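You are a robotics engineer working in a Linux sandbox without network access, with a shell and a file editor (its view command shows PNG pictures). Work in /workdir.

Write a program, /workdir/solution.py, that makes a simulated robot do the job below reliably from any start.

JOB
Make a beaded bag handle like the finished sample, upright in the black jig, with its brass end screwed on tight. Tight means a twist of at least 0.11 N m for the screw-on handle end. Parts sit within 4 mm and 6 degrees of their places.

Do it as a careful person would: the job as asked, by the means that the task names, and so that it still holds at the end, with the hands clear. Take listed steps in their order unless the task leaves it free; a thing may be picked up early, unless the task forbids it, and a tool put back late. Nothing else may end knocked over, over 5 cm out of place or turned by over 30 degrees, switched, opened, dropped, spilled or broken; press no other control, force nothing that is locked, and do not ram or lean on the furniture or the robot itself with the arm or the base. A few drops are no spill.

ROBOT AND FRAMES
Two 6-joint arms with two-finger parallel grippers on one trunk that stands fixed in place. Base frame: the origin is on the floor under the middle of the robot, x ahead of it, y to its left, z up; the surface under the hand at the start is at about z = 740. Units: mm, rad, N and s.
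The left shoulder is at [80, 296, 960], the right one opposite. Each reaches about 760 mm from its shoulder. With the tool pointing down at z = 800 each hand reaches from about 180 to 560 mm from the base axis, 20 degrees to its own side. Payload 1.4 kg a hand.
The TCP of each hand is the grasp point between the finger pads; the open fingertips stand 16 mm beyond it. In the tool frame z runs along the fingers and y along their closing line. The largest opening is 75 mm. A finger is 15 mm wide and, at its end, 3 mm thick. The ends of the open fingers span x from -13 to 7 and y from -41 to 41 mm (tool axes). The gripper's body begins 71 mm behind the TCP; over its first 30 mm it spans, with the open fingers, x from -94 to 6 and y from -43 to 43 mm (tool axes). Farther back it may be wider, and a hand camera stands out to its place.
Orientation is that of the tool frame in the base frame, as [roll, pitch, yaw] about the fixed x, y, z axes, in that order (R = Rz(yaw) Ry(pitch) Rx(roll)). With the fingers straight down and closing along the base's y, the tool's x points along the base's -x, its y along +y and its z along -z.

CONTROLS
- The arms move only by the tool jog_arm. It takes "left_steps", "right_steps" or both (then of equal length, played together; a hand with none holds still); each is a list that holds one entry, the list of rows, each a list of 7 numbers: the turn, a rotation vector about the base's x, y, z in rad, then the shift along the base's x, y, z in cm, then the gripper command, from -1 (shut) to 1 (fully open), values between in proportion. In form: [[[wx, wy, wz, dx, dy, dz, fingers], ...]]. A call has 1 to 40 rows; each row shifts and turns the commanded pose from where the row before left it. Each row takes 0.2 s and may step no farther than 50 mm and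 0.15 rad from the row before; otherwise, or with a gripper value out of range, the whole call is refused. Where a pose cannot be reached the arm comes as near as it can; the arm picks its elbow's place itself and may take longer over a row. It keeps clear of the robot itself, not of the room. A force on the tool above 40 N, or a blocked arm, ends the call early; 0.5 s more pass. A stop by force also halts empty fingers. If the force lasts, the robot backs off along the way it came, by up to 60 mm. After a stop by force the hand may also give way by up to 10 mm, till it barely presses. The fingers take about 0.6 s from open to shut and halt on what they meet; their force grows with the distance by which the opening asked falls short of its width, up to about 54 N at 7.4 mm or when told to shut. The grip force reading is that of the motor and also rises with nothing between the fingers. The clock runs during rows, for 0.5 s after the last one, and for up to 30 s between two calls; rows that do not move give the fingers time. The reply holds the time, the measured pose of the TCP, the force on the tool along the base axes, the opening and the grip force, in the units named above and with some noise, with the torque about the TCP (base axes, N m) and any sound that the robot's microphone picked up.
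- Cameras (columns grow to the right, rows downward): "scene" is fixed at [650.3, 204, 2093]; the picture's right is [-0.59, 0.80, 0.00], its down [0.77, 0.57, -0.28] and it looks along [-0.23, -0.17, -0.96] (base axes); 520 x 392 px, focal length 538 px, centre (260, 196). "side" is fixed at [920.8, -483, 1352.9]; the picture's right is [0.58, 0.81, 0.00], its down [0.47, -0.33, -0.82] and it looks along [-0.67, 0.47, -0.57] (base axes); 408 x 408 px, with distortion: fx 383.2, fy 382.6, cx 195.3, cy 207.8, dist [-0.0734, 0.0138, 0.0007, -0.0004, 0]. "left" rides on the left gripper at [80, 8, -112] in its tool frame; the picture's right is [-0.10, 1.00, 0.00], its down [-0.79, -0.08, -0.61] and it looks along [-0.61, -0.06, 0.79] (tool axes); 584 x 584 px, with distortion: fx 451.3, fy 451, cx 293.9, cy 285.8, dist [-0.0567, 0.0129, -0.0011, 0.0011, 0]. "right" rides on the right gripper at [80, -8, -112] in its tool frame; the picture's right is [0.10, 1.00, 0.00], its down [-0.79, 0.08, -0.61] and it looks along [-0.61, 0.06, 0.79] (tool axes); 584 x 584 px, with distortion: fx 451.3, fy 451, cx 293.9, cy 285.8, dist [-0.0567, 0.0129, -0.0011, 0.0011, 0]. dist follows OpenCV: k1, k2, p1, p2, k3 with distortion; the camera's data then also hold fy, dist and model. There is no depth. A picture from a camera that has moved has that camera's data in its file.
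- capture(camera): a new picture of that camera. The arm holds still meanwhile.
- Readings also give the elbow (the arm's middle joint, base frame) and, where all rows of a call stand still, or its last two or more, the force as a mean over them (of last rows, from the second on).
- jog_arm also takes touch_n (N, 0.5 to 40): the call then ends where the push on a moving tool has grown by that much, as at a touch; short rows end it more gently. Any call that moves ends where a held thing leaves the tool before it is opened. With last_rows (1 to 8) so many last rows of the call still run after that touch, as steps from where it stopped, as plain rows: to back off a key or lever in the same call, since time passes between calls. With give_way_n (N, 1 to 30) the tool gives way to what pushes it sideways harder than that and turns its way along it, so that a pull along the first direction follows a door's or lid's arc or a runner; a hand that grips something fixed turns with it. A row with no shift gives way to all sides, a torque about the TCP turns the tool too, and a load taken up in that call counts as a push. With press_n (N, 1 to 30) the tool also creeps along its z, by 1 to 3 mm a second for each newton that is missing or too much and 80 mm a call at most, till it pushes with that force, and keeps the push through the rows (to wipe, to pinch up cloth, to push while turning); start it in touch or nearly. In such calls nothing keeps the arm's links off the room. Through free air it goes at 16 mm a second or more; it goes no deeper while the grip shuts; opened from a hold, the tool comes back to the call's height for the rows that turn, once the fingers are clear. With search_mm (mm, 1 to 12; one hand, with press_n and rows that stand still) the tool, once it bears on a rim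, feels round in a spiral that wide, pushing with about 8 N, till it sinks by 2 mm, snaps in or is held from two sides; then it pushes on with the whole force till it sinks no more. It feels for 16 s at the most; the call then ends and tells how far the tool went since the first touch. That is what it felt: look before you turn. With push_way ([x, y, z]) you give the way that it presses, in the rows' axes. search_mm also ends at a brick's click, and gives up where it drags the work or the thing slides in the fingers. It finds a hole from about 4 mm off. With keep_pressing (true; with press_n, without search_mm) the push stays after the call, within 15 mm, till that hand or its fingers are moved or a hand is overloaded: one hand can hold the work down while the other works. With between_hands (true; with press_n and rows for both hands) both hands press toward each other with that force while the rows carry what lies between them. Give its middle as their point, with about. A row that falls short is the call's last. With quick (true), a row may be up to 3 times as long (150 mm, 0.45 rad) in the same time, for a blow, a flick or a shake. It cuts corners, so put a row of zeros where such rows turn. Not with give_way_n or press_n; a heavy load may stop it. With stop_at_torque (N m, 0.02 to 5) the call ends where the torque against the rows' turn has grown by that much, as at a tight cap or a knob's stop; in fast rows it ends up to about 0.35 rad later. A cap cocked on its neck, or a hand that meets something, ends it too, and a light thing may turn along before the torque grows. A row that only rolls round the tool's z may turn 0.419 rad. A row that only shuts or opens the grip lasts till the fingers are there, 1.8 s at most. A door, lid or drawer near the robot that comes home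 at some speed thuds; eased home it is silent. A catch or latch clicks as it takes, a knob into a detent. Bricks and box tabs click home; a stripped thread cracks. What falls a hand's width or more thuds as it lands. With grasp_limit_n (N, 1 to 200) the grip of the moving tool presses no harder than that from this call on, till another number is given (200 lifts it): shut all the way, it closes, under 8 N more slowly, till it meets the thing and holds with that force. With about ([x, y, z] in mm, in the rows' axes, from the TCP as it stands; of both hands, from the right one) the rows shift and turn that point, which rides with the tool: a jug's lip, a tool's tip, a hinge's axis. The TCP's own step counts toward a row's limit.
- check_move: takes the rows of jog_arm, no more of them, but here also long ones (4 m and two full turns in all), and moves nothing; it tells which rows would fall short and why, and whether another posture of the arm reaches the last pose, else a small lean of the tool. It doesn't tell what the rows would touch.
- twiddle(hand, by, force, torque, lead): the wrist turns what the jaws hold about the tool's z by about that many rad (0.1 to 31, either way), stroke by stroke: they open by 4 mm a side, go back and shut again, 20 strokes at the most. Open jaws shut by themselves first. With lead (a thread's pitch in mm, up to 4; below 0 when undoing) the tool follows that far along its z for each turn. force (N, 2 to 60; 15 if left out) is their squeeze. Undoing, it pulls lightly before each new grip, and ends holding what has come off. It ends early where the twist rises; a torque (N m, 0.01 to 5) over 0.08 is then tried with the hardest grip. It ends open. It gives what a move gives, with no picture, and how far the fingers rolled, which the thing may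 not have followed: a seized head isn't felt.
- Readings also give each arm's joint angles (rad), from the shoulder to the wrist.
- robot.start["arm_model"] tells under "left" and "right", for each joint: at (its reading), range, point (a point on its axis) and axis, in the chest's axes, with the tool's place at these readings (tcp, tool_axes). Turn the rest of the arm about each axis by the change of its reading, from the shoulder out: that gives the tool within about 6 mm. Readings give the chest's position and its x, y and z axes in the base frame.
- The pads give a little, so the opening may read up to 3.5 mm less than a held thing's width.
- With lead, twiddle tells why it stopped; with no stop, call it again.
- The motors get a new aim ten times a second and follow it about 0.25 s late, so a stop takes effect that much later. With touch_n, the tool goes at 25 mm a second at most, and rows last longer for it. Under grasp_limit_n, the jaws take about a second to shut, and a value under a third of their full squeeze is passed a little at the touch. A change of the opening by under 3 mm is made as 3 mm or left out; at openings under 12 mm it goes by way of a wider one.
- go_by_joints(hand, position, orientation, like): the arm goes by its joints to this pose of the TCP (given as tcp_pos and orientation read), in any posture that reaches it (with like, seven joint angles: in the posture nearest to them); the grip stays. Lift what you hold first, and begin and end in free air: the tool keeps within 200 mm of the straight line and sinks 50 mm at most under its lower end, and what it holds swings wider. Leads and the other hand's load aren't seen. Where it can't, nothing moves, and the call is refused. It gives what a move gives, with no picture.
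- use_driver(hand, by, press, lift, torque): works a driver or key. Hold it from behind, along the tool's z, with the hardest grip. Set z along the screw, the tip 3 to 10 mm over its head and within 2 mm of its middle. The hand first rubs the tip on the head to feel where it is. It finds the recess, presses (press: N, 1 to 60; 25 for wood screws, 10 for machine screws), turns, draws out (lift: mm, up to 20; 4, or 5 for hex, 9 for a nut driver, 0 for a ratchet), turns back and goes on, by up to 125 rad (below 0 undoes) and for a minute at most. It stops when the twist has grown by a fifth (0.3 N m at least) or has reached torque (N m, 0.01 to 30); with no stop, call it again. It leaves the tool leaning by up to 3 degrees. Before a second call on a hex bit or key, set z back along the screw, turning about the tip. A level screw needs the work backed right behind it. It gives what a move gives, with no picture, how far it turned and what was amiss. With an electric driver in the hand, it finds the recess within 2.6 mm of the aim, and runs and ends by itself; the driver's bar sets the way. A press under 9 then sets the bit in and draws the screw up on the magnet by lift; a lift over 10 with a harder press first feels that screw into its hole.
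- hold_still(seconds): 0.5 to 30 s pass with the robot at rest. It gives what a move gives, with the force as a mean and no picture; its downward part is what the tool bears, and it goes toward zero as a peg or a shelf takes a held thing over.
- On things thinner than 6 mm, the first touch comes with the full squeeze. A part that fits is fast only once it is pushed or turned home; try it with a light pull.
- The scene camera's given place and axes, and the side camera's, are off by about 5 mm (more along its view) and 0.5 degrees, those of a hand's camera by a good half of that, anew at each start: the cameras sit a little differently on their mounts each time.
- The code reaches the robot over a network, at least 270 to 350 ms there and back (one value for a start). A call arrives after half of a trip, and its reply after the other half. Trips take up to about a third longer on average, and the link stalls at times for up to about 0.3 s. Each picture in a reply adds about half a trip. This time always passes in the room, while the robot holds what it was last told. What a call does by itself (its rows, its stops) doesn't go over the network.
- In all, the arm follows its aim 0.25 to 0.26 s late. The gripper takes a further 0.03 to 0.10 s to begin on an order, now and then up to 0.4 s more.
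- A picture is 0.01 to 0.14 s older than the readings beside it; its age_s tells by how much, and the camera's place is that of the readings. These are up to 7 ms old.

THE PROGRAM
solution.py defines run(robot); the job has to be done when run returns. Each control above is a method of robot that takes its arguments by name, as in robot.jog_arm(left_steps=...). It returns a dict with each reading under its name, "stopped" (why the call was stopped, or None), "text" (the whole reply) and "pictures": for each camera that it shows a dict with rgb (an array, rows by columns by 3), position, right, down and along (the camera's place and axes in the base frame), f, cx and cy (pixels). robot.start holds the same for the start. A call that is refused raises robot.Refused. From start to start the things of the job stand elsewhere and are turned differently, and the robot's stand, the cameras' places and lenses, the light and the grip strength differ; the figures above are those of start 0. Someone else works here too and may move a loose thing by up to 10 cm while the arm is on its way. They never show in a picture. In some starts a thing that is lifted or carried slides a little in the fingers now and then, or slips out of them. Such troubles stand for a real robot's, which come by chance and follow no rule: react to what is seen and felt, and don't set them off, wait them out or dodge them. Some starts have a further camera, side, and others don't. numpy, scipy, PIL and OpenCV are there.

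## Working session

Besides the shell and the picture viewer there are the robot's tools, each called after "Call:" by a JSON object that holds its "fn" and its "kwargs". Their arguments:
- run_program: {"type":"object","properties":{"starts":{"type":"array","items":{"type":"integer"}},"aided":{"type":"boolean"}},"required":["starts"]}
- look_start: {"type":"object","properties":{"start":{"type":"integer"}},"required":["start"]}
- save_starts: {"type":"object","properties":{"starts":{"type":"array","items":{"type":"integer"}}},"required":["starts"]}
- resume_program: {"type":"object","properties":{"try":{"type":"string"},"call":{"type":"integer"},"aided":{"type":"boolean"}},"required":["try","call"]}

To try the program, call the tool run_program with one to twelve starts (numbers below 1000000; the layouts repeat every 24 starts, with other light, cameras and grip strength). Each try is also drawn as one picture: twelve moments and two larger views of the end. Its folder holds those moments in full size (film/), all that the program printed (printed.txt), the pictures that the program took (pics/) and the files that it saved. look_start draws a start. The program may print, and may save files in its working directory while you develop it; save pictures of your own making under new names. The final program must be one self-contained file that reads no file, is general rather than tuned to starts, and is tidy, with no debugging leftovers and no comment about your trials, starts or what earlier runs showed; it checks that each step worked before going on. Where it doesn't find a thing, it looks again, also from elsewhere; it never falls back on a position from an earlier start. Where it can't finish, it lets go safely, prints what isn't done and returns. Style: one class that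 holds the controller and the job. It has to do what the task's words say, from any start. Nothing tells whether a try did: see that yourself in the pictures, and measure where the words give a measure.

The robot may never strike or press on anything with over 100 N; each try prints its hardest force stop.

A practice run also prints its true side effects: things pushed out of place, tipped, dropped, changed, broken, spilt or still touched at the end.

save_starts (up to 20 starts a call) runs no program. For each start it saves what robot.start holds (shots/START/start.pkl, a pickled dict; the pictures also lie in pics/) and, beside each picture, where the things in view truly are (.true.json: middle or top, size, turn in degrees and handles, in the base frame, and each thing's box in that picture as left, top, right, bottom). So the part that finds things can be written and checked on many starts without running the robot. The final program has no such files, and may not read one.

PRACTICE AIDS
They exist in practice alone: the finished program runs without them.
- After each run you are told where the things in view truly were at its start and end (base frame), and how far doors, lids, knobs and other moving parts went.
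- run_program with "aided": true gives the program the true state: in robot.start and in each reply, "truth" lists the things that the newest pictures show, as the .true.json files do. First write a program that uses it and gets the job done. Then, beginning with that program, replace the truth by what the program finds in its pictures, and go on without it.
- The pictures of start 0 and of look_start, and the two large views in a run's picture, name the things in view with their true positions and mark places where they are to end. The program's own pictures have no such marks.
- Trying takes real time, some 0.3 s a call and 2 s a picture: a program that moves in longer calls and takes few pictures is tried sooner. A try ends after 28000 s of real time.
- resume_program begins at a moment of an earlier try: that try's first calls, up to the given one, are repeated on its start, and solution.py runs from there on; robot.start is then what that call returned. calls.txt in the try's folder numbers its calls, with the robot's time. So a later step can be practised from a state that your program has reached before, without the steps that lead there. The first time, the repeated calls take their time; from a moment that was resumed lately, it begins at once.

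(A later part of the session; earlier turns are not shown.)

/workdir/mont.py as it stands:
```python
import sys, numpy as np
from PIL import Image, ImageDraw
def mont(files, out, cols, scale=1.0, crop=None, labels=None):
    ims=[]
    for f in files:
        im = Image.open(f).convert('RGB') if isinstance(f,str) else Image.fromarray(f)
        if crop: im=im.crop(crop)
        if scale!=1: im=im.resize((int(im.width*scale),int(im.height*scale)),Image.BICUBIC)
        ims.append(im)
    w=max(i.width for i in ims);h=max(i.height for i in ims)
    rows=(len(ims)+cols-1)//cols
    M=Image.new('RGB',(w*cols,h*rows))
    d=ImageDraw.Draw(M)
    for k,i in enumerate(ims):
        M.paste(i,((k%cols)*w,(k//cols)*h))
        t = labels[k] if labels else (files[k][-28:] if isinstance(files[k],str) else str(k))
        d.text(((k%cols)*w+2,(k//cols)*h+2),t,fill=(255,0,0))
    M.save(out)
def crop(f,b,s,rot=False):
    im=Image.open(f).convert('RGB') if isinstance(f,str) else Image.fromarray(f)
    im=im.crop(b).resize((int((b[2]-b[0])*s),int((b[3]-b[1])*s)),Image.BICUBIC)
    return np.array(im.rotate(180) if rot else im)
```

```bash
cd /workdir && cat src/d_find.py src/z_run.py; cat dev.py x13.py
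```

```text
    # ------------------------------------------------------------ finding things

    def loose(self, kind=None):
        """The names of the things, of one kind or of all, that lie about on the table."""
        return [name for name, thing in self.things.items()
                if not thing.hand and name not in self.fixed and kind in (None, kind_of(name))]

    def forget(self, name):
        self.last_seen[kind_of(name)] = self.pose(name)[0]
        self.fixed.discard(name)
        del self.things[name]

    def in_view(self, view, name):
        """The share of a thing's outline that a view shows."""
        position, rot, _ = self.pose(name)
        whole = sum(len(outline(view, position + part.points @ rot.T)[0]) for part in self.things[name].shape)
        return len(self.contour(view, name, self.screens(view, name))[0]) / max(whole, 1)

    def balance(self, view):
        """Works out a view's colours, with the bare wood of the table as their measure."""
        if view.tints is None:
            places = plane(12, TABLE_Z).reshape(-1, 3)
            light = sample(view.light, project(view, places[None]))[0][self.unhidden(view, places, self.screens(view))]
            warmth = light[:, 0] / (light[:, 2] + 1e-3)
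            if (warmth > 1.5).sum() > 40:
                self.table_light[view.name] = np.median(light[warmth >= np.median(warmth[warmth > 1.5])], 0)
            view.tints = tint((view.light / self.table_light[view.name] + 1e-3) ** (1 / 2.2))

    def recognise(self, view, name, need=0.35):
        """Fits a thing to a view and checks its colour. Returns its share of edges, or 0 where it isn't there."""
        self.balance(view)
        before = self.state, self.cov
        share = self.track(view, name, need)
        position, rot, _ = self.pose(name)
        inside = np.concatenate([0.3 * part.centre + 0.7 * part.points[np.linspace(0, len(part.points) - 1, 40, dtype=int)]
                                 for part in self.things[name].shape[:2]]) @ rot.T + position
        inside = inside[self.unhidden(view, inside, self.screens(view, name))]
        if len(inside) >= MIN_POINTS:
            if likeness(sample(view.tints, project(view, inside[None])))[colour_of(kind_of(name))].mean() < 0.15:
                self.state, self.cov = before
                self.aim(view)
                return 0.0
        return share

    def try_guess(self, view, name, position, rot, spread, pivot):
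        """What the estimate would be with a thing that seems to lie so in a view, and how well that fits."""
        self.put(name, SHAPES[kind_of(name)], position, rot, spread, pivot=pivot)
        twist, seed = self.aim(view), position + rot @ pivot
        carried, ray = twist[:3] + np.cross(twist[3:].T, seed).T, seed - view.position
        link = np.eye(len(self.state))
        link[self.blocks[name, "pose"]][:3] += carried - np.outer(ray / ray[2], carried[2])
        before = self.state, self.cov
        self.cov = link @ self.cov @ link.T
        share = self.in_view(view, name) > 0.5 and self.recognise(view, name, CLEARLY[kind_of(name)])
        outcome = SimpleNamespace(share=share, thing=self.things.pop(name), state=self.state, cov=self.cov)
        self.state, self.cov = before
        return outcome

    def discover(self, view):
        """Enters the things that a view shows for the first time."""
        self.balance(view)
        for kind in sorted(SHAPES, key=lambda kind: (kind == "white", colour_of(kind) == "brass")):
            if kind in self.things:
                continue
            for choices in guesses(view, kind):
                names = [f"{kind} bead {number}" for number in range(1, 30)] if kind in BEADS else [kind]
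                name = next((name for name in names if name not in self.things), None)
                position, rot, _, pivot = choices[0]
                if name and self.unhidden(view, (position + rot @ pivot)[None], self.screens(view))[0]:
                    best = max((self.try_guess(view, name, *guess) for guess in choices), key=lambda outcome: outcome.share)
                    if best.share:
                        self.things[name], self.state, self.cov = best.thing, best.state, best.cov
                    self.aim(view)
            if kind == "rod" and kind in self.things:
                self.note_rest()

    def note_rest(self):
        position, rot, _ = self.pose("rod")
        self.obstacles["rest"] = placed(REST, np.r_[position[:2], ROD_REST_Z], tool_axes(0, heading_of(rot[:, 2])))

    def scan(self, hand):
        """Takes a picture, drops the loose things that have left their places and enters new ones.

        Returns the names of those that it has found where they were."""
        view, seen = self.look(hand), set()
        for name in self.loose():
            if within_sight(view, self.pose(name)[0]) and self.in_view(view, name) > 0.55:
                if self.recognise(view, name, CLEARLY[kind_of(name)]):
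                    seen.add(name)
                else:
                    self.forget(name)
        self.discover(view)
        return seen

    def look_over(self, place, distance, swerve=0):
        """Scans the table about a place, with the hand of that side."""
        hand = HANDS[int(place[1] < 0)]
        if self.opening[hand] < OPEN:
            self.set_opening(hand, OPEN)
        heading = self.radial(hand, place) + swerve
        choices = [(distance * share, pitch, heading, 32) for share in (1, 0.85) for pitch in range(90, 45, -8)]
        choices.sort(key=lambda choice: -choice[0] * np.sin((choice[1] - 32) * DEG))
        if self.watch(hand, place, choices) or (self.park(other(hand)) and self.watch(hand, place, choices)):
            return self.scan(hand)
        return set()

    def confirm(self, name):
        """Looks closely at a loose thing from two sides, and forgets it unless it is there."""
        hold, sightings = GRIPS[kind_of(name)].hold, 0
        self.loosen(name, [3.0, 3.0, 2.0, 1.0, 1.0, 3.0], pivot=hold)
        for swerve in (25, -25, 0, 45):
            if name in self.things and sightings < 2:
                position, rot, _ = self.pose(name)
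                sightings += name in self.look_over(position + rot @ hold, 290, swerve)
        if name in self.things and not sightings:
            self.forget(name)
        return name in self.things

    def find(self, kind):
        """Returns the name of a loose thing of a kind, for which it searches the table as far as need be."""
        near = self.last_seen.get(kind, WORK_SPOT)
        patches = sorted(PATCHES, key=lambda place: np.linalg.norm(place - near))
        for swerve, patch in product((0, 30), patches):
            if not self.loose(kind):
                self.look_over(patch, 400, swerve)
            for name in self.loose(kind):
                if name in self.things and self.confirm(name):
                    return name
        raise Setback(f"found no {kind} part")

    def get_bearings(self):
        """Finds the jig, and learns the arms' errors by looking at it from several sides."""
        for hand in HANDS:
            self.track_fingers(make_view(hand, self.robot.start["pictures"][hand]), hand)
            self.park(hand)
        for patch in sorted(PATCHES, key=lambda place: np.linalg.norm(place - WORK_SPOT)):
            if "jig" not in self.things:
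                self.look_over(patch, 400)
        require("jig" in self.things, "found no jig")
        for hand in HANDS:
            self.park(other(hand))
            seen = 0
            for distance, pitch, heading in ((350, 66, 25), (240, 42, -5), (250, 50, 75), (380, 50, 45)):
                if self.watch(hand, self.pose("jig")[0] + 20 * UP, [(distance, pitch, -SIDE[hand] * heading)]):
                    seen += len(self.see(hand, "jig"))
            require(seen >= 2, f"the {hand} camera does not make out the jig")
        self.fixed.add("jig")

    def read_handle(self, place, radius, distances, pitch, swerve):
        """Looks for a finished handle about a place: the foot of its beads and their kinds, or twice None."""
        hand = HANDS[int(place[1] < 0)]
        if not self.watch(hand, place, [(distance, pitch, self.radial(hand, place) + swerve, 30) for distance in distances]):
            return None, None
        view = self.look(hand)
        self.balance(view)
        feet = plane(2.5, TABLE_Z + JIG_HEIGHT - SLOT_DEPTH + ROD_SHOULDER).reshape(-1, 3)
        feet = feet[np.linalg.norm((feet - place)[:, :2], axis=1) < radius]
        for height in (0, STACK[-1] / 2, STACK[-1] + END_COLLAR):
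            feet = feet[self.unhidden(view, feet + height * UP, self.screens(view)[:2])] if len(feet) else feet
        return read_column(view, feet) if len(feet) else (None, None)

    def read_sample(self):
        """Finds the sample and returns its beads from the bottom up, as two views agree on them."""
        for place in OUTLOOKS:
            foot, order = self.read_handle(place, 200, (450, 500), 55, 0)
            readings = [order]
            for swerve in (0, 25, -25) if order else ():
                closer, order = self.read_handle(foot + 95 * UP, 50, (340, 380, 420), 40, swerve)
                if order and order in readings:
                    self.obstacles["sample"] = placed(SAMPLE, np.r_[closer[:2], TABLE_Z], np.eye(3))
                    return order
                readings.append(order)
        raise Setback("could not read the sample")


def run(robot):
    HandleMaker(robot).make()

# ======================================================= dev wrapper
import pickle, os, traceback, time
TN={'brown':'small round bead','teal':'drum bead','white':'round bead','pink':'barrel bead','orange':'large round bead','yellow':'disc bead','blue':'bicone bead','rod':'handle rod','end':'screw-on handle end'}
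np.set_printoptions(precision=2,suppress=True,linewidth=170)
class Rec:
    def __init__(s,robot): s._r=robot; s.start=robot.start; s.Refused=robot.Refused; s.log=[('start',{},robot.start)]; s.truth={}; s.n=0; s.last_truth=robot.start.get('truth')
    def __getattr__(s,name):
        def f(**k):
            r=getattr(s._r,name)(**k); s.log.append((name,k,r)); s.n+=1
            if 'truth' in r: s.last_truth=r['truth']
            return r
        return f
class Dev(HandleMaker):
    out='.'; draw=True
    def say(s,*a):
        with open(s.out+'/dbg.txt','a') as f: print(f'[{s.robot.n}]',*a,file=f)
    def true(s,name): return [t for t in s.robot.last_truth if t['name']==name]
    def report(s,e):
        print('SETBACK',e); s.say('SETBACK',e); s.snap('setback')
    def thread_bead(s,kind):
        if not s.stack: s.checkpoint('rod')
        return super().thread_bead(kind)
    def screw_on_end(s):
        if 'end' not in s.fixed and not any(map(s.held,HANDS)): s.checkpoint('beads')
        return super().screw_on_end()
    def snap(s,tag):
        r=s.robot._r.capture(camera='scene'); s.robot.log.append(('capture',{'camera':'scene'},r)); s.robot.n+=1
        if 'truth' in r: s.say('TRUTH',tag,'; '.join('%s %s t%s y%s'%(t['name'][:12],[int(v) for v in t['centre']],t.get('tilt'),int(t['yaw'])) for t in r['truth'] if 'sample' not in t['name']))
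    def fetch(s,kind):
        s.say('FETCH',kind); return super().fetch(kind)
    def choose_grip(s,name):
        t0=time.time(); g=super().choose_grip(name); s.say('GRIP',name,g.hand,'pitch',g.pitch,'lean',g.lean,'cost %.0f'%g.cost,'t %.1f'%(time.time()-t0)); return g
    def gauge(s,name,target,slide):
        super().gauge(name,target,slide)
        p,R,_=s.pose(name); k=kind_of(name); T=s.true(TN[k]) if s.robot.last_truth else []; g=GRIPS[k]
        mid={'rod':107,'end':19.5}.get(k,0); c=p+mid*R[:,2]; ref=np.r_[s.pose('jig')[0][:2],0] if k=='rod' else s.rod_point(ROD_LENGTH)
        o=''
        if T:
            t=min(T,key=lambda t:np.linalg.norm(c-t['centre'])); r=s.true('handle rod'); tr=np.array([550,0,0.]) if k=='rod' or not r else np.array([2*r[0]['centre'][0]-550,2*r[0]['centre'][1],966])
            o='true %s tilt %s'%(t['centre']-tr,t['tilt'])
        s.say('GAUGE',name,'est',c-ref,'tilt %.0f'%(np.arccos(min(1,abs(R[2,2])))/DEG),o,'in tool',s.in_tool(name,g.hold)-g.pad)
    def track(s,view,name,need=0.5):
        p0=s.pose(name)[0]; c0=view.position.copy(); s.aim(view); u0=project(view,p0)
        r=super().track(view,name,need)
        p,R,_=s.pose(name); s.last_share=r
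        if s.draw:
            P,N,_,_=s.contour(view,name,s.screens(view,name)); sh=-1
            if len(P) and not name.endswith('fingers'):
                o,q=find_edges(view,P,N,2); ok=(q>EDGE)&(np.abs(o)<0.9); sh=ok.mean()
                uv=project(view,P); lo=np.maximum(uv.min(0)-25,0).astype(int); hi=np.minimum(uv.max(0)+25,view.size).astype(int); S=float(np.clip(480/(hi-lo).max(),0.8,5))
                im=cv2.resize(view.rgb[lo[1]:hi[1],lo[0]:hi[0]],None,fx=S,fy=S,interpolation=cv2.INTER_CUBIC)
                for u,k in zip((uv-lo+0.5)*S-0.5,ok): cv2.circle(im,(int(round(u[0])),int(round(u[1]))),1 if S>2 else 0,(0,255,0) if k else (255,0,0),-1)
                os.makedirs(s.out+'/dbg',exist_ok=True); s.k=getattr(s,'k',0)+1
                cv2.imwrite(f'{s.out}/dbg/{s.robot.n:04d}_{s.k:04d}_{view.name}_{name.replace(" ","")}.jpg',im[::-1,::-1,::-1] if view.name in HANDS else im[...,::-1])
            s.say(f'  track {view.name} {name} {r:.2f} ({sh:.2f} n={len(P)}) px',project(view,p)-u0,'pos',p,'d',p-p0,'z',R[:2,2]/DEG,'yaw %.1f'%heading_of(R[:,0]))
        return r
    def recognise(s,view,name,need=0.35):
        s.last_share=0; r=super().recognise(view,name,need)
        if s.last_share and not r: s.say('  COLOUR REJECT',name)
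        return r
    def scan(s,hand):
        s.say('SCAN',hand); r=super().scan(hand); s.say('  seen',*sorted(r)); return r
    def read_handle(s,*a):
        r=super().read_handle(*a); s.say('SAMPLE',r); return r
    def jog(s,hand,steps,**o):
        r=super().jog(hand,steps,**o); p,R,_=s.hand_pose(hand); d=s.reading
        s.say(f'jog {hand} n={len(steps)}',np.sum([a for a,b in steps],0),'->',p,'pitch %.1f head %.1f'%(np.arctan2(-R[2,2],-R[2,0])/DEG,heading_of(R[:,1])-90),'F',d[hand+'_force'],'T',d[hand+'_torque'],'w',d[hand+'_width'],d[hand+'_gripper_force'],o or '',r or '',*[f'{k}={v}' for k,v in d.items() if 'sound' in k or 'heard' in k])
        return r
    def checkpoint(s,name):
        pickle.dump({k:v for k,v in s.__dict__.items() if k!='robot'},open(f'{s.out}/ck_{name}.pkl','wb')); s.say('CHECKPOINT',name,'call',s.robot.n)
def run(robot):
    rec=Rec(robot)
    if 'RESUME' in globals():
        d=Dev.__new__(Dev); d.__dict__.update(pickle.load(open('/workdir/runs/'+RESUME,'rb'))); d.robot=rec; d.__dict__.setdefault('lag',{h:np.zeros(6) for h in HANDS})
    else: d=Dev(rec)
    try: experiment(d)
    except Exception: d.say(traceback.format_exc()); print(traceback.format_exc().splitlines()[-1])
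    finally: pickle.dump(rec.log,open('log.pkl','wb'))
def experiment(s):
    s.make()
```

```bash
cd /workdir && cat src/e_job.py
```

```text
    # ------------------------------------------------------------ handling parts

    def in_tool(self, name, point):
        """A point of a held thing, in the frame of its hand."""
        position, rot, _ = self.pose(name)
        base, axes, _ = self.hand_pose(self.things[name].hand)
        return (position + rot @ point - base) @ axes

    def rod_point(self, height):
        position, rot, _ = self.pose("rod")
        return position + height * rot[:, 2]

    def end_heading(self, lean):
        """The heading from which a tool sets the brass end on, so that the two tabs are parallel when it is tight."""
        return wrap(heading_of(self.pose("jig")[1][:, 0]) + SCREW_TURN + lean, 180)

    def hover_pose(self, kind, hand, pitch, lean, height):
        """The tool's pose when it holds a part upright, at a height over where it is to go in."""
        if kind == "rod":
            jig, upright, _ = self.pose("jig")
            foot, rot = jig + JIG_HEIGHT * UP, upright @ tool_axes(pitch, lean)
        else:
            foot = self.rod_point(ROD_LENGTH + (BEADS[kind].height / 2 if kind in BEADS else 0))
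            heading = self.radial(hand, foot)
            if kind == "end":
                heading += np.clip(self.end_heading(lean) - heading, -LEEWAY, LEEWAY)
            rot = tool_axes(pitch, heading)
        return foot + height * UP + GRIPS[kind].hold - rot @ GRIPS[kind].pad, rot

    def grip_pose(self, name, grip):
        """The tool's pose for a grip on a thing, with the fingertips just over what it lies on."""
        position, rot, _ = self.pose(name)
        way = GRIPS[kind_of(name)]
        axes = rot @ grip.twin @ tool_axes(grip.pitch, grip.lean)
        tcp = position + rot @ way.hold - axes @ way.pad
        ground = TABLE_Z
        if kind_of(name) in BEADS:
            ground = max(ground, position[2] + (self.things[name].shape[0].points @ rot[2]).min())
        tips = min((part.points @ axes[2]).min() for part in fingers(grip.width + 18)) + tcp[2]
        return tcp + max(0.0, ground + 1.5 - tips) * UP, axes, ground

    def choose_grip(self, name):
        """The easiest grip that is free, and in reach both where the thing lies and where it is to go."""
        kind, (position, rot, _) = kind_of(name), self.pose(name)
        way, grips = GRIPS[kind], []
        for hand, twin, pitch, lean in product(HANDS, way.twins, way.pitches, way.leans):
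            axes = rot @ twin @ tool_axes(pitch, lean)
            if axes[2, 2] < -0.5 and abs(axes[2, 1]) < (0.65 if kind == "rod" else 0.2):
                swerve = np.arccos(np.clip(axes[:, 1] @ level(self.radial(hand, position) + 90), -1, 1)) / DEG
                cost = 0.25 * swerve + 100 * abs(axes[2, 1]) - pitch - 0.1 * SIDE[hand] * position[1]
                if kind == "end":
                    cost += 100 * (abs(self.end_heading(lean) - self.radial(hand, self.pose("jig")[0])) > LEEWAY)
                width = np.ptp(SHAPES[kind][-1].points @ tool_axes(pitch, lean)[:, 1])
                grips.append(SimpleNamespace(hand=hand, twin=twin, pitch=pitch, lean=lean, width=width, cost=cost))
        for slack, margin in ((0.1, 5.0), (0.06, 2.5), (0.02, 0.5)):
            for grip in sorted(grips, key=lambda grip: grip.cost):
                tcp, axes, ground = self.grip_pose(name, grip)
                poses = [(tcp + rise * UP, axes) for rise in (0, 30, 65)]
                goals = [self.hover_pose(kind, grip.hand, grip.pitch, grip.lean, height) for height in (-20, 45)]
                if (all(self.joints_for(grip.hand, *pose, slack) is not None for pose in poses + goals)
                        and self.clear(grip.hand, poses, margin, ground, name, grip.width + 18)):
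                    return grip
        raise Setback(f"found no free grip on the {kind} part")

    def close_in(self, hand, position):
        """Makes up for what the arm has fallen short of a position, by short guarded moves."""
        for _ in range(4):
            now, axes, _ = self.hand_pose(hand)
            miss = position - now
            if abs(miss @ axes[:, 1]) < 1.2 and np.hypot(*miss[:2]) < 2.0 and -1.5 < miss[2] < 2.0:
                return
            require(np.linalg.norm(self.reading[hand + "_force"]) < 12, f"the {hand} hand met something")
            self.step(hand, 0.9 * miss, touch_n=12)
        require(np.linalg.norm(position - self.hand_pose(hand)[0]) < 4, f"the {hand} hand did not get to its place")

    def shut_on(self, hand, name, width):
        found = self.set_opening(hand, 0.0, grasp_limit_n=GRIPS[kind_of(name)].force)
        require(max(1.5, width - 4.5) < found < width + 2.5, f"the fingers did not get hold of the {name}")
        self.loosen(name, [1.0, 1.0, 1.0, 1.5, 1.5, 1.5], hand, GRIPS[kind_of(name)].hold)

    def fetch(self, kind):
        """Picks up a part, unless a hand still holds it. Returns the hand and the part's name."""
        for hand in HANDS:
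            if self.held(hand):
                return hand, self.held(hand)
        name = self.find(kind)
        if kind == "rod":
            self.note_rest()
        grip = self.choose_grip(name)
        hand = grip.hand
        self.things[name].rot, grip.twin = self.things[name].rot @ grip.twin, np.eye(3)
        self.set_opening(hand, grip.width + 18)
        position, rot, _ = self.grip_pose(name, grip)
        require(self.travel(hand, position + 55 * UP, rot), f"found no way to the {name}")
        for height in (25, 11, 0):
            view = self.look(hand)
            if not self.recognise(view, name):
                self.loosen(name, [4.0, 4.0, 3.0, 2.0, 2.0, 6.0], pivot=GRIPS[kind].hold)
                if not self.recognise(view, name):
                    self.forget(name)
                    raise Setback(f"the {name} is not where it was")
            position, rot, _ = self.grip_pose(name, grip)
            self.go(hand, position + height * UP, rot, touch_n=15)
        self.close_in(hand, position)
        self.shut_on(hand, name, grip.width)
        grip.source, self.grips[hand] = self.hand_pose(hand)[:2], grip
        self.step(hand, 14 * UP, pace=5.0)
        self.step(hand, 50 * UP)
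        return hand, name

    def still_held(self, hand):
        """Tells whether a hand still has its load, and forgets a load that is gone."""
        name = self.held(hand)
        if name and self.reading[hand + "_width"] < max(1.5, self.grips[hand].width - 8):
            self.forget(name)
        return self.held(hand) is not None

    def gauge(self, name, target, slide):
        """Looks at a held thing and its target with both cameras, allowing that it has slid in the fingers."""
        hand = self.things[name].hand
        for share in (slide, 2.5):
            require(self.still_held(hand), f"the {name} has slipped out of the fingers")
            turns = [10, 6, 4] if name == "rod" else [2, 4, 2]
            self.loosen(name, share * np.array([3.0, 0.8, 3.0, *turns]), hand, GRIPS[kind_of(name)].hold)
            if name in self.see(hand, name, *[target] * (target == "rod")):
                self.see(other(hand), name, target)
                return
        raise Setback(f"lost sight of the {name}")

    def set_in(self, name, target, mouth, goal, depth):
        """Carries a held thing over its target, lines up its point `mouth` and lowers it by `depth` past the goal.

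        `goal` gives the place for that point and the turn that the thing still needs."""
        hand = self.things[name].hand
        grip = self.grips[hand]
        require(self.still_held(hand), f"the {name} has slipped out of the fingers")
        if target == "jig":
            posts = [[(distance, 42, heading * SIDE[hand]) for distance in (250, 290, 330, 370)] for heading in (52, 78)]
        else:
            posts = [[(distance, pitch, 54 * SIDE[hand], 40) for distance in (350, 390) for pitch in (52, 46)]]
        if self.opening[other(hand)] < OPEN:
            self.set_opening(other(hand), OPEN)
        self.watch(other(hand), goal()[0] + 10 * UP, posts[0])
        hover = self.hover_pose(kind_of(name), hand, grip.pitch, grip.lean, 38)
        require(self.travel(hand, *hover) or (self.park(other(hand)) and self.travel(hand, *hover)),
                f"found no way to carry the {name}")

        def miss():
            position, rot, _ = self.pose(name)
            return goal()[0] - position - rot @ mouth

        for attempt in range(12):
            if attempt < len(posts):
                choices = sum(posts[attempt:], [])
                require(self.watch(other(hand), goal()[0] + 10 * UP, choices), "found no place to watch from")
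            self.gauge(name, target, 0.3 if attempt else 1.0)
            height, spin = 7 if attempt else 20, goal()[1]
            shift = miss() + height * UP
            if attempt > 1:
                if np.hypot(*shift[:2]) < 0.4 + 0.1 * attempt and abs(shift[2]) < 4:
                    break
                shift, spin = shift * [0.9, 0.9, abs(shift[2]) > 3], spin * (np.linalg.norm(spin) > 3 * DEG)
            point, axes = self.in_tool(name, mouth), self.hand_pose(hand)[1]
            for share in (1, 0.7, 0.4, 0):
                turned = turn(share * spin) @ axes
                if self.joints_for(hand, goal()[0] + height * UP - turned @ point, turned) is not None:
                    break
            self.step(hand, shift, share * spin * (np.linalg.norm(spin) > 1.2 * DEG), point)
        else:
            raise Setback(f"could not line up the {name}")
        for push in range(4):
            self.step(hand, miss() * [push > 0, push > 0, 1] - (depth + 1.5) * UP, pace=4.0, touch_n=14)
            self.gauge(name, target, 0.3)
            require(np.hypot(*miss()[:2]) < 4.0, f"the {name} went past its place")
            if miss()[2] > 0.7 * depth:
                return
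            require(np.linalg.norm(self.reading[hand + "_force"]) < 10, f"the {name} does not go in")
        raise Setback(f"the {name} does not go in")

    def let_go(self, hand, opening):
        """Opens the fingers; what they held stays in the room."""
        if self.held(hand):
            self.loosen(self.held(hand), [1.5, 1.5, 1.0, 1.0, 1.0, 3.0])
        self.set_opening(hand, opening)

    def back_off(self, hand):
        """Takes an empty hand level away from the rod, or any hand up from where it is low."""
        position, axes, _ = self.hand_pose(hand)
        by_rod = "jig" in self.things and np.hypot(*(position - self.pose("jig")[0])[:2]) < 45
        if by_rod and not self.held(hand):
            self.step(hand, 15 * UP - 60 * level(heading_of(axes[:, 1]) - 90))
        elif by_rod or position[2] < FREE_Z + 40:
            self.step(hand, max(30, FREE_Z + 50 - position[2]) * UP)

    # ------------------------------------------------------------ the steps of the job

    def install(self, kind, put_in):
        """Fetches a part and puts it in. Returns the hand, empty and drawn back, once the part has left it in any way."""
        hand, name = self.fetch(kind)
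        try:
            put_in(hand, name)
        except Setback as setback:
            if self.still_held(hand):
                raise
            self.report(setback)
        self.let_go(hand, self.grips[hand].width + 20)
        self.back_off(hand)
        if name in self.things:
            self.forget(name)
        return hand

    def shows_at(self, hand, name, position, rot, spread):
        """Whether a part sits at a pose on the jig or the rod, as the other hand sees it, or this one from any side."""
        self.put(name, SHAPES[kind_of(name)], position, rot, spread, pivot=20 * UP * (name == "rod"))
        target = position + 80 * UP * (name == "rod")
        for camera, swerve in ((other(hand), None), (hand, 0), (hand, 35), (hand, -35)):
            heading = self.radial(hand, target) + (swerve or 0)
            if swerve is None or self.watch(hand, target, [(280, pitch, heading) for pitch in (40, 50)]):
                if (self.track if name == "rod" else self.recognise)(self.look(camera), name, 0.45):
                    return True
        self.forget(name)
        return False

    def rod_seat(self):
        position, rot, _ = self.pose("jig")
        return position + (JIG_HEIGHT - SLOT_DEPTH) * UP, rot

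    def lower_rod(self, hand, name):
        def goal():
            seat, rot = self.rod_seat()
            return seat + SLOT_DEPTH * UP, rotvec(rot @ self.pose(name)[1].T)

        self.set_in(name, "jig", np.zeros(3), goal, 12)
        for _ in range(3):
            self.step(hand, (self.rod_seat()[0] - self.pose(name)[0]) * UP, pace=4.0, touch_n=12)
            self.let_go(hand, 16.0)
            self.loosen(name, [1.0, 1.0, 6.0, 2.0, 2.0, 3.0], pivot=20 * UP)
            require(name in self.see(other(hand), "jig", name), "lost sight of the rod")
            if self.pose(name)[0][2] < self.rod_seat()[0][2] + 2.0:
                return
            self.shut_on(hand, name, self.grips[hand].width)
        raise Setback("the rod does not go down into the jig")

    def stand_rod(self):
        hand = self.install("rod", self.lower_rod)
        require(self.shows_at(hand, "rod", *self.rod_seat(), [0.6, 0.6, 0.8, 1.2, 1.2, 2.0]), "the rod is not in the jig")
        self.fixed.add("rod")
        self.see(hand, "rod")

    def stack_top(self):
        return ROD_SHOULDER + sum(BEADS[kind].height for kind in self.stack)

    def onto_rod(self, name, mouth, depth):
        def goal():
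            return self.rod_point(ROD_LENGTH), np.cross(self.pose(name)[1][:, 2], self.pose("rod")[1][:, 2])

        self.loosen("rod", [0.3, 0.3, 0.3, 0.7, 0.7, 0.5], pivot=20 * UP)
        self.set_in(name, "rod", mouth, goal, depth)

    def thread_bead(self, kind):
        half = BEADS[kind].height / 2
        seat = self.stack_top() + half

        def slide_down(hand, name):
            self.onto_rod(name, -half * UP, 10)
            self.step(hand, self.rod_point(max(seat + 2, ROD_LENGTH - 82)) - self.pose(name)[0], pace=12.0)

        hand, name = self.install(kind, slide_down), f"{kind} bead on the rod"
        pose = self.rod_point(seat), self.pose("rod")[1]
        require(self.shows_at(hand, name, *pose, [1.2, 1.2, 1.5, 1.5, 1.5, 1.0]), f"there is no {name}")
        del self.things[name]
        self.obstacles.setdefault("stack", []).extend(placed(SHAPES[kind], *pose))
        self.stack.append(kind)

    def tool_heading(self, hand):
        return heading_of(self.hand_pose(hand)[1][:, 1]) - 90

    def take_end_anew(self, hand, highest):
        """Turns the open hand back about the brass end, at most to a heading, and grips its tab, flat or by the edges."""
        way = GRIPS["end"]
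        for looked in (False, True):
            position, rot, _ = self.pose("end")
            if not looked:
                heading = highest - (highest - heading_of(rot[:, 0])) % 90
            axes = tool_axes(32, heading + wrap(heading_of(rot[:, 0]) - heading, 90))
            tcp = position + way.hold - axes @ way.pad
            if looked:
                self.close_in(hand, tcp)
            else:
                self.go(hand, position + way.hold, axes, way.pad, turn_pace=0.14)
                if not self.see(hand, "end") | self.see(other(hand), "end"):
                    self.loosen("end", [4.0, 4.0, 3.0, 3.0, 3.0, 20.0])
                    if not self.see(hand, "end") | self.see(other(hand), "end"):
                        self.forget("end")
                        raise Setback("the brass end is no longer on the rod")
        self.grips[hand].width = np.ptp(END[1].points @ (axes[:, 1] @ rot))
        self.shut_on(hand, "end", self.grips[hand].width)

    def turn_end(self, hand, degrees, **options):
        """Turns the brass end clockwise, pressing lightly. Returns why it stopped early, and the twist after it."""
        halt = self.step(hand, -degrees / 90 * UP, -degrees * DEG * UP, self.in_tool("end", np.zeros(3)), turn_pace=0.1, **options)
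        return halt, self.reading[hand + "_torque"][2]

    def screw_on_end(self):
        """Screws the brass end on by quarter turns about the rod, and returns the twist that it took at last."""
        if "end" not in self.fixed:
            self.screwing, _ = self.fetch("end")
            self.onto_rod("end", np.zeros(3), 5.5)
            self.fixed.add("end")
        hand, free = self.screwing, []
        lowest = self.radial(hand, self.rod_point(ROD_LENGTH)) - 44
        for stroke in range(60):
            if not self.held(hand):
                self.take_end_anew(hand, lowest + 96)
            degrees = max(self.tool_heading(hand) - lowest - 24 * (stroke == 0), 10)
            halt, twist = self.turn_end(hand, degrees, stop_at_torque=TIGHT)
            idle = np.median(free) if free else 0.05
            for _ in range(3 if halt else 0):
                twist = self.turn_end(hand, 4)[1]
                if twist - idle > TIGHT:
                    break
            self.let_go(hand, 44.0)
            gap = self.pose("end")[0][2] - self.rod_point(self.stack_top())[2]
            if twist - idle > TIGHT and gap < 3.0:
                self.back_off(hand)
                return twist - idle
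            free += [twist] * (not halt)
        raise Setback("the brass end does not get tight")

    # ------------------------------------------------------------ the whole job

    def recover(self):
        """After a setback: empty hands open, and both get into free air."""
        for hand in HANDS:
            if not self.still_held(hand) or self.held(hand) in self.fixed:
                self.let_go(hand, max(self.opening[hand], 44.0))
            self.back_off(hand)

    @staticmethod
    def report(setback):
        print(f"Setback: {setback}.")

    def persist(self, step, *arguments):
        """Tries a step until it works, a few times at most."""
        for tries_left in range(5, -1, -1):
            try:
                return step(*arguments)
            except Setback as setback:
                self.report(setback)
                self.recover()
                if not tries_left:
                    raise

    def inspect(self, order):
        """Looks whether the handle in the jig is like the sample."""
        for hand in HANDS:
            self.park(hand)
        require(any(self.read_handle(self.rod_point(130), 25, (340, 380, 420), 40, swerve)[1] == order
                    for swerve in (0, 25, -25)), "the handle does not look like the sample")

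    def clear_away(self):
        """Puts back what a hand still holds, and takes both hands clear."""
        self.recover()
        for hand in filter(self.held, HANDS):
            self.park(other(hand))
            position, rot = self.grips[hand].source
            require(self.travel(hand, position + 55 * UP, rot), f"found no way to put the {self.held(hand)} back")
            self.go(hand, position, rot, touch_n=12)
            self.let_go(hand, self.grips[hand].width + 18)
            self.step(hand, 60 * UP)
        for hand in HANDS:
            self.park(hand)

    def make(self):
        to_do = ["standing the rod in the jig", "threading the beads", "screwing the end on tight", "the last check"]
        try:
            self.persist(self.get_bearings)
            order = self.persist(self.read_sample)
            for side in SIDE.values():
                self.persist(self.look_over, np.array([500, 230 * side, TABLE_Z]), 400)
            self.persist(self.stand_rod)
            del to_do[0]
            for kind in order:
                self.persist(self.thread_bead, kind)
            del to_do[0]
            twist = self.persist(self.screw_on_end)
            del to_do[0]
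            self.inspect(order)
            print(f"Done: {', '.join(order)}, and the brass end tight with {twist:.2f} N m.")
        except Setback as setback:
            print(f"Not done: {', '.join(to_do)} ({setback}).")
        try:
            self.persist(self.clear_away)
        except Setback as setback:
            print(f"Not done: clearing away ({setback}).")
```

```bash
cd /workdir && for d in runs/030_start*; do echo == $d; grep -E "SETBACK|COLOUR REJECT" $d/dbg.txt | cut -c1-100 | tr '\n' ';' | cut -c1-900; echo; done; cat dg.sh; cat sh2.py
```

```text
== runs/030_start100
[157]   COLOUR REJECT white bead 1;[157]   COLOUR REJECT white bead 1;[157] SETBACK the white bead 1 is not where it was;[173]   COLOUR REJECT white bead 2;[173]   COLOUR REJECT white bead 2;[173] SETBACK the white bead 2 is not where it was;[187]   COLOUR REJECT white bead 1;[187]   COLOUR REJECT white bead 1;[187] SETBACK the white bead 1 is not where it was;[203]   COLOUR REJECT white bead 2;[203]   COLOUR REJECT white bead 2;[203] SETBACK the white bead 2 is not where it was;[219]   COLOUR REJECT white bead 1;[219]   COLOUR REJECT white bead 1;[219] SETBACK the white bead 1 is not where it was;[237]   COLOUR REJECT white bead 1;[237]   COLOUR REJECT white bead 1;[237] SETBACK the white bead 1 is not where it was;

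== runs/030_start101
[154]   COLOUR REJECT yellow bead 1;

== runs/030_start102
[160]   COLOUR REJECT yellow bead 1;[167]   COLOUR REJECT white bead 1;[167]   COLOUR REJECT white bead 1;[167] SETBACK the white bead 1 is not where it was;[183]   COLOUR REJECT white bead 2;[183]   COLOUR REJECT white bead 2;[183] SETBACK the white bead 2 is not where it was;[201]   COLOUR REJECT white bead 1;[201]   COLOUR REJECT white bead 1;[201] SETBACK the white bead 1 is not where it was;[219]   COLOUR REJECT white bead 1;[219]   COLOUR REJECT white bead 1;[219] SETBACK the white bead 1 is not where it was;[228]   COLOUR REJECT yellow bead 1;[235]   COLOUR REJECT white bead 2;[235]   COLOUR REJECT white bead 2;[235] SETBACK the white bead 2 is not where it was;[251]   COLOUR REJECT white bead 1;[251]   COLOUR REJECT white bead 1;[251] SETBACK the white bead 1 is not where it was;

== runs/030_start103
[154]   COLOUR REJECT yellow bead 1;[161]   COLOUR REJECT white bead 1;[161]   COLOUR REJECT white bead 1;[161] SETBACK the white bead 1 is not where it was;[313]   COLOUR REJECT yellow bead 1;[320]   COLOUR REJECT white bead 1;[320]   COLOUR REJECT white bead 1;[320] SETBACK the white bead 1 is not where it was;[331]   COLOUR REJECT yellow bead 1;[338]   COLOUR REJECT white bead 1;[338]   COLOUR REJECT white bead 1;[338] SETBACK the white bead 1 is not where it was;[349]   COLOUR REJECT yellow bead 1;[356]   COLOUR REJECT white bead 1;[356]   COLOUR REJECT white bead 1;[356] SETBACK the white bead 1 is not where it was;[367]   COLOUR REJECT yellow bead 1;[374]   COLOUR REJECT white bead 1;[374]   COLOUR REJECT white bead 1;[374] SETBACK the white bead 1 is not where it was;[385]   COLOUR REJECT yellow bead 1;[392]   COLOUR REJECT white bead 1;[392]   COLOUR REJECT white bead 1;[392] SET

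== runs/030_start104
[605] SETBACK the fingers did not get hold of the end;

== runs/030_start29
[73] SETBACK the rod does not go in;[183]   COLOUR REJECT yellow bead 1;[190]   COLOUR REJECT white bead 1;

== runs/030_start47
[222]   COLOUR REJECT yellow bead 1;[383]   COLOUR REJECT yellow bead 1;

== runs/030_start73

#!/bin/bash
# dg.sh RUN [from_call] [to_call] [pattern] : compact log
f=$(ls -d runs/$1*/dbg.txt | head -1)
awk -v a=${2:-0} -v b=${3:-99999} '{n=substr($1,2)+0; if($1 ~ /^\[/ && n>=a && n<=b) print}' $f | grep -E "${4:-.}" | sed -E 's/ +/ /g; s/\[ /[/g; s/([0-9]\.[0-9])[0-9]+/\1/g; s/, /,/g' | cut -c1-${5:-210}
import sys,glob
from mont import *
# sh2.py cols  run:call:filter ...
cols=int(sys.argv[1]); fs=[]
for a in sys.argv[2:]:
    run,c,flt=a.split(':'); lo,hi=(c.split('-')*2)[:2] if '-' in c else (c,c)
    fs+=[f for f in sorted(glob.glob(f'/workdir/runs/{run}*/dbg/*{flt}*.jpg')) if int(lo)<=int(f.split('/')[-1][:4])<=int(hi)]
W=min(1400//cols,480); ims=[]
for f in fs:
    im=Image.open(f); k=min(W/im.width,W/im.height); ims.append(np.array(im.resize((int(im.width*k),int(im.height*k)),Image.LANCZOS)))
mont(ims,'/workdir/v/a.png',cols,labels=[f.split('/')[-3][4:]+' '+f.split('/')[-1][:-4] for f in fs]); print(len(fs))
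```

```bash
cd /workdir && ./dg.sh 030_start104 592 616 '.' 230; echo; ./dg.sh 030_start29 55 92 'GAUGE|jog|SETB|TRUTH' 230
```

```text
[592] jog right n=2 [1.5 -0.0 -0.2] -> [538.7 -4.2 988.2 ] pitch 31.9 head 79.5 F [-1.9,0.4,-0.2] T [-0.0,-0.0,-0.0] w 44.3 0.1 {'touch_n': 12} 
[593] jog right n=3 [0. 0. 0.] -> [539.0 -4.6 985.8] pitch 32.1 head 79.5 F [-0.4,-0.2,0.8] T [0.0,0.0,-0.0] w 3.2 33.4 {'grasp_limit_n': 40} 
[594] jog right n=20 [-7.4 10.9 3.2] -> [532.0 3.6 985.4] pitch 32.3 head -11.2 F [-1.3,-1.3,0.2] T [0.0,0.0,0.0] w 3.2 34.4 {'stop_at_torque': 0.2} 
[595] jog right n=3 [0. 0. 0.] -> [533.1 4.6 987.4] pitch 32.4 head -11.3 F [-0.5,-1.6,-0.2] T [0.0,0.0,0.0] w 44.3 0.1 
[596] jog right n=16 [5.7 -12.0 -3.6] -> [537.5 -6.3 988.3] pitch 31.3 head 77.7 F [-1.7,-0.1,-0.4] T [0.0,-0.0,-0.0] w 44.3 0.2 
[597] track right end 0.8 (0.7 n=188) px [-2.2 -0.1] pos [539.8 2.4 955.8] d [0.5 0.0 -0.0] z [-0.0 0.5] yaw 78.6
[598] track left end 0.8 (0.8 n=104) px [0.2 0.3] pos [540. 2.4 955.9] d [0.1 -0.0 0.1] z [-0.1 0.2] yaw 79.7
[599] jog right n=3 [0. 0. 0.] -> [537.9 -6.1 988.3] pitch 31.3 head 77.7 F [0.5,0.5,1.2] T [-0.0,0.0,-0.0] w 23.0 33.1 {'grasp_limit_n': 40} 
[600] jog right n=20 [-7.9 12.9 2.9] -> [531.8 3.8 988.4] pitch 31.5 head -11.3 F [1.5,0.0,1.3] T [-0.0,0.1,0.0] w 23.0 33.0 {'stop_at_torque': 0.2} 
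[601] jog right n=3 [0. 0. 0.] -> [531.6 4.2 988.2] pitch 31.5 head -11.5 F [0.5,0.4,0.6] T [-0.0,-0.0,0.0] w 44.1 0.1 
[602] jog right n=16 [8.7 -12.1 -5.0] -> [538.5 -5.4 985.8 ] pitch 31.9 head 80.4 F [-1.1,-0.3,-0.5] T [0.0,-0.0,-0.0] w 44.1 0.0 
[603] track right end 0.8 (0.7 n=121) px [0.8 0.0] pos [540.3 2.9 955.8 ] d [-0.0 0.9 -0.1] z [-0.2 -0.1] yaw -9.9
[604] track left end 0.8 (0.8 n=105) px [-0.5 0.0] pos [540.2 2.6 955.7] d [-0.1 -0.3 -0.0] z [-0.1 -0.0] yaw -10.0
[605] jog right n=3 [0. 0. 0.] -> [538.2 -6.4 983.0] pitch 32.3 head 80.6 F [-1.0,-0.3,1.2] T [0.0,-0.0,-0.0] w 15.8 32.6 {'grasp_limit_n': 40} 
[605] SETBACK the fingers did not get hold of the end
[606] TRUTH setback handle rod [550,-1,859] t0 y88; small round [549,-1,793] t0 y-107; drum bead [549,-1,930] t0 y-123; round bead [550,-1,827] t0 y-103; barrel bead [549,-1,847] t0 y-103; large round [549,-1,870] t0 y-122; barrel
[607] jog left n=3 [0. 0. 0.] -> [406.4 173.3 1011.0] pitch 51.7 head -54.1 F [0.2,-0.4,0.3] T [0.0,-0.0,-0.0] w 74.7 0.1 
[608] jog right n=3 [0. 0. 0.] -> [538.2 -6.4 983.0] pitch 32.3 head 80.6 F [-0.3,-0.9,-1.0] T [-0.0,-0.0,0.0] w 43.9 0.1 
[609] jog right n=7 [-11.1 -60.7 18.8] -> [528.9 -64.7 1001.6] pitch 31.7 head 80.4 F [0.4,0.4,0.0] T [0.0,-0.0,-0.0] w 43.9 0.0 
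[610] jog right n=7 [11.5 63.1 -17.7] -> [537.9 -6.5 985.4] pitch 32.2 head 80.5 F [-2.6,-0.2,-0.1] T [0.0,0.0,0.0] w 43.9 0.1 
[611] track right end 0.8 (0.8 n=121) px [1.1 1.1 ] pos [540.0 2.8 955.8] d [-0.1 0.2 0.0] z [-0.1 -0.0] yaw -9.9
[612] track left end 0.9 (0.9 n=109) px [-0.0 -0.0] pos [540.1 2.7 955.7] d [0.0 -0.1 -0.0] z [-0.1 -0.0] yaw -9.9
[613] jog right n=2 [-0.3 1.5 1.5] -> [539.7 -4.7 987.8] pitch 32.2 head 80.6 F [-0.5,-1.6,-0.9] T [0.0,-0.0,0.0] w 43.9 0.1 {'touch_n': 12} 
[614] jog right n=3 [0. 0. 0.] -> [540.0 -4.4 986.4] pitch 32.1 head 80.3 F [0.9,0.4,1.4] T [-0.0,0.0,0.0] w 3.2 33.3 {'grasp_limit_n': 40} 
[615] jog right n=16 [-6.7 5.4 5.4] -> [532.9 1.0 986.2] pitch 32.5 head 13.1 F [-0.9,-0.9,-0.3] T [0.0,0.0,0.0] w 3.2 33.3 {'stop_at_torque': 0.2} 
[616] jog right n=3 [0. 0. 0.] -> [534.0 0.5 987.8] pitch 32.3 head 12.5 F [0.0,-0.2,-0.1] T [-0.0,0.0,0.0] w 44.5 0.1 

[55] GAUGE rod est [0.4 -0.7 901.7] tilt 1 true [1. -2. 901.] tilt 1 in tool [-0.6 0.0 0.6]
[56] jog right n=2 [0.7 2.2 -9.9] -> [542.8 -5.6 869.0] pitch 19.3 head -11.7 F [-0.5,-0.9,-0.4] T [0.0,0.0,-0.0] w 4.0 55.9 
[58] GAUGE rod est [0.5 -2.7 887.5] tilt 0 true [1. -3. 887.] tilt 0 in tool [-0.5 0.0 0.3 ]
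[59] jog right n=2 [-0.9 2.4 -0.7] -> [542.9 -3.4 869.2] pitch 19.1 head -11.7 F [-1.2,-0.8,0.3] T [-0.0,0.0,0.0] w 4.0 55.8 
[61] GAUGE rod est [-0.0 0.2 888.3] tilt 0 true [0. 0. 888.] tilt 0 in tool [-0.5 0.0 0.2]
[62] jog right n=9 [-0.5 -0.5 -19.6] -> [543.0 -2.3 861.8] pitch 18.3 head -12.4 F [-2.7,-1.2,3.5] T [-0.0,0.2,0.0] w 4.0 55.7 {'touch_n': 14} 
[64] GAUGE rod est [-0.7 0.5 880.5] tilt 1 true [-1. 2. 881.] tilt 1 in tool [-0.4 0.0 -0.0]
[65] jog right n=7 [-1.1 0.5 -9.9] -> [542.4 -2.3 860.6] pitch 17.2 head -13.2 F [-4.8,-2.2,5.7] T [-0.0,0.3,0.0] w 4.0 55.1 {'touch_n': 14} 
[67] GAUGE rod est [-1.6 0.2 879.5] tilt 2 true [-2. 3. 881.] tilt 2 in tool [-0.4 0.0 -0.5 ]
[68] jog right n=7 [-1.3 1.3 -9.2] -> [542.9 -2.4 859.9] pitch 16.2 head -13.9 F [-4.9,-1.1,6.3] T [-0.1,0.3,0.0] w 4.0 55.9 {'touch_n': 14} 
[70] GAUGE rod est [-1.3 0.8 879.9] tilt 2 true [-2. 3. 881.] tilt 1 in tool [-0.3 -0.0 -0.6]
[71] jog right n=7 [-1.2 0.8 -9.5] -> [545.1 -3.1 859.7] pitch 14.8 head -15.1 F [-4.9,-2.7,8.6] T [-0.2,0.3,-0.0] w 4.0 56.0 {'touch_n': 14} 
[73] GAUGE rod est [0.9 -0. 880.1] tilt 0 true [0. 2. 881.] tilt 0 in tool [-0.4 -0.0 -0.7]
[73] SETBACK the rod does not go in
[74] TRUTH setback handle rod [551,2,881] t0 y90; small round [470,173,759] t0 y-73; drum bead [381,261,757] t0 y-73; round bead [543,137,760] t0 y-73; barrel bead [428,103,760] t0 y-73; large round [512,243,763] t0 y-73; barrel b
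[75] jog left n=3 [0. 0. 0.] -> [504.8 162.4 883.4] pitch 42.1 head -78.0 F [-1.7,-0.2,0.3] T [-0.0,0.0,0.0] w 75.0 0.2 
[76] jog right n=6 [1.3 1.3 38.8] -> [543.5 -2.7 860.3] pitch 17.6 head -13.3 F [1.5,-0.2,-0.8] T [-0.0,-0.1,-0.0] w 4.0 55.8 
[77] jog left n=9 [-90.7 -7.9 18.8] -> [415.8 157.5 898.8] pitch 42.1 head -52.1 F [0.8,0.8,-0.3] T [-0.0,-0.0,-0.0] w 75.0 0.0 
[78] jog right n=6 [0.8 -2.7 41.8] -> [539.0 0.5 897.7] pitch 21.2 head -8.9 F [1.9,1.9,-0.2] T [-0.0,0.0,-0.0] w 4.0 55.9 
[80] GAUGE rod est [-2.9 5.6 915.2 ] tilt 5 true [-2. 4. 914.] tilt 6 in tool [-0.5 0.1 0.0]
[81] jog right n=6 [2.4 -5.5 -21.6] -> [543.2 -5.7 882.7] pitch 15.9 head -13.2 F [-3.9,-3.5,0.1] T [0.0,-0.0,0.0] w 4.0 56.1 
[82] jog left n=9 [90.4 7.3 -19.3] -> [505.4 162.3 883.2] pitch 42.0 head -78.1 F [-1.7,-0.2,0.3] T [0.0,-0.0,-0.0] w 75.0 0.0 
[84] GAUGE rod est [1.1 -2.4 901.5] tilt 1 true [1. -3. 901.] tilt 0 in tool [-0.6 0.1 0.5]
[85] jog right n=2 [0.5 4.4 -9.6] -> [542.9 -3.1 869.2] pitch 16.0 head -13.4 F [-1.2,-0.7,-1.4] T [-0.0,-0.0,0.0] w 4.0 55.7 
[87] GAUGE rod est [0.2 0.4 888.7] tilt 0 true [0. 0. 888.] tilt 0 in tool [-0.6 0.0 0.3]
[88] jog right n=9 [-0.9 -0.9 -20.7] -> [542.9 -3.4 852.4 ] pitch 15.8 head -13.4 F [0.0,-0.4,-0.1] T [-0.0,0.0,0.0] w 4.0 56.0 {'touch_n': 14} 
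[90] GAUGE rod est [-0.2 0.5 871.8 ] tilt 0 true [0. 0. 871.] tilt 0 in tool [-0.5 0.1 -0.0]
[91] jog right n=8 [0.1 0.1 -11.8] -> [543.4 -2.8 841.5] pitch 15.9 head -13.4 F [0.0,0.0,0.1] T [0.0,0.0,-0.0] w 4.0 55.5 {'touch_n': 12} 
[92] jog right n=3 [0. 0. 0.] -> [543.5 -2.7 841.5] pitch 15.9 head -13.5 F [-1.3,0.3,0.1] T [-0.0,0.0,-0.0] w 16.0 0.1 
```

```bash
cd /workdir && for d in runs/030_start*; do echo == $d; grep -E "track.*on the rod" $d/dbg.txt | awk '{printf "%s:%s:%s ", $3,$4,$9}'; echo; grep SAMPLE $d/dbg.txt | cut -c1-60 | tr '\n' ';'; echo; done
```

```text
== runs/030_start100
right:brown:0.73 right:teal:0.87 
[24] SAMPLE (array([ 825., -140.,  784.]), ['brown', 'teal',;[26] SAMPLE (array([ 820., -140.,  784.]), ['brown', 'teal',;
== runs/030_start101
right:brown:0.76 right:teal:0.88 right:white:0.84 right:pink:0.86 right:orange:0.89 right:pink:0.89 right:white:0.93 right:teal:0.92 right:brown:0.68 
[24] SAMPLE (array([ 815. , -137.5,  784. ]), ['brown', 'tea;[26] SAMPLE (array([ 815., -140.,  784.]), ['brown', 'teal',;[601] SAMPLE (array([560. ,  -7.5, 784. ]), ['brown', 'teal';
== runs/030_start102
right:brown:0.73 right:teal:0.87 
[24] SAMPLE (array([ 822.5, -142.5,  784. ]), ['brown', 'tea;[26] SAMPLE (array([ 817.5, -145. ,  784. ]), ['brown', 'tea;
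== runs/030_start103
right:brown:0.73 right:teal:0.87 right:white:0.69 right:pink:0.87 right:orange:0.84 right:pink:0.91 
[24] SAMPLE (array([ 822.5, -137.5,  784. ]), ['brown', 'tea;[26] SAMPLE (array([ 820. , -142.5,  784. ]), ['brown', 'tea;
== runs/030_start104
right:brown:0.68 right:teal:0.88 right:white:0.82 right:pink:0.86 right:orange:0.76 right:pink:0.87 right:white:0.86 right:teal:0.84 right:brown:0.68 
[24] SAMPLE (array([ 807.5, -127.5,  784. ]), ['brown', 'tea;[26] SAMPLE (array([ 807.5, -127.5,  784. ]), ['brown', 'tea;[647] SAMPLE (array([547.5,   7.5, 784. ]), ['brown', 'teal';
== runs/030_start29
right:brown:0.61 right:teal:0.87 right:white:0.81 right:pink:0.89 right:orange:0.88 right:pink:0.88 right:white:0.94 right:teal:0.74 right:brown:0.53 
[24] SAMPLE (array([ 820. , -137.5,  784. ]), ['brown', 'tea;[26] SAMPLE (array([ 815. , -137.5,  784. ]), ['brown', 'tea;[649] SAMPLE (array([555., -10., 784.]), ['brown', 'teal', ';
== runs/030_start47
right:brown:0.74 right:teal:0.91 right:white:0.84 right:pink:0.85 right:orange:0.89 right:pink:0.81 right:white:0.94 right:teal:0.81 right:brown:0.62 
[24] SAMPLE (array([ 827.5, -137.5,  784. ]), ['brown', 'tea;[26] SAMPLE (array([ 822.5, -140. ,  784. ]), ['brown', 'tea;[660] SAMPLE (array([570. ,  -7.5, 784. ]), ['brown', 'teal';
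== runs/030_start73
right:brown:0.72 right:teal:0.93 right:white:0.87 right:pink:0.88 right:orange:0.91 right:pink:0.74 right:white:0.94 right:teal:0.83 right:brown:0.66 
[24] SAMPLE (array([ 812.5, -137.5,  784. ]), ['brown', 'tea;[26] SAMPLE (array([ 815. , -137.5,  784. ]), ['brown', 'tea;[637] SAMPLE (array([555.,  -5., 784.]), ['brown', 'teal', ';
```

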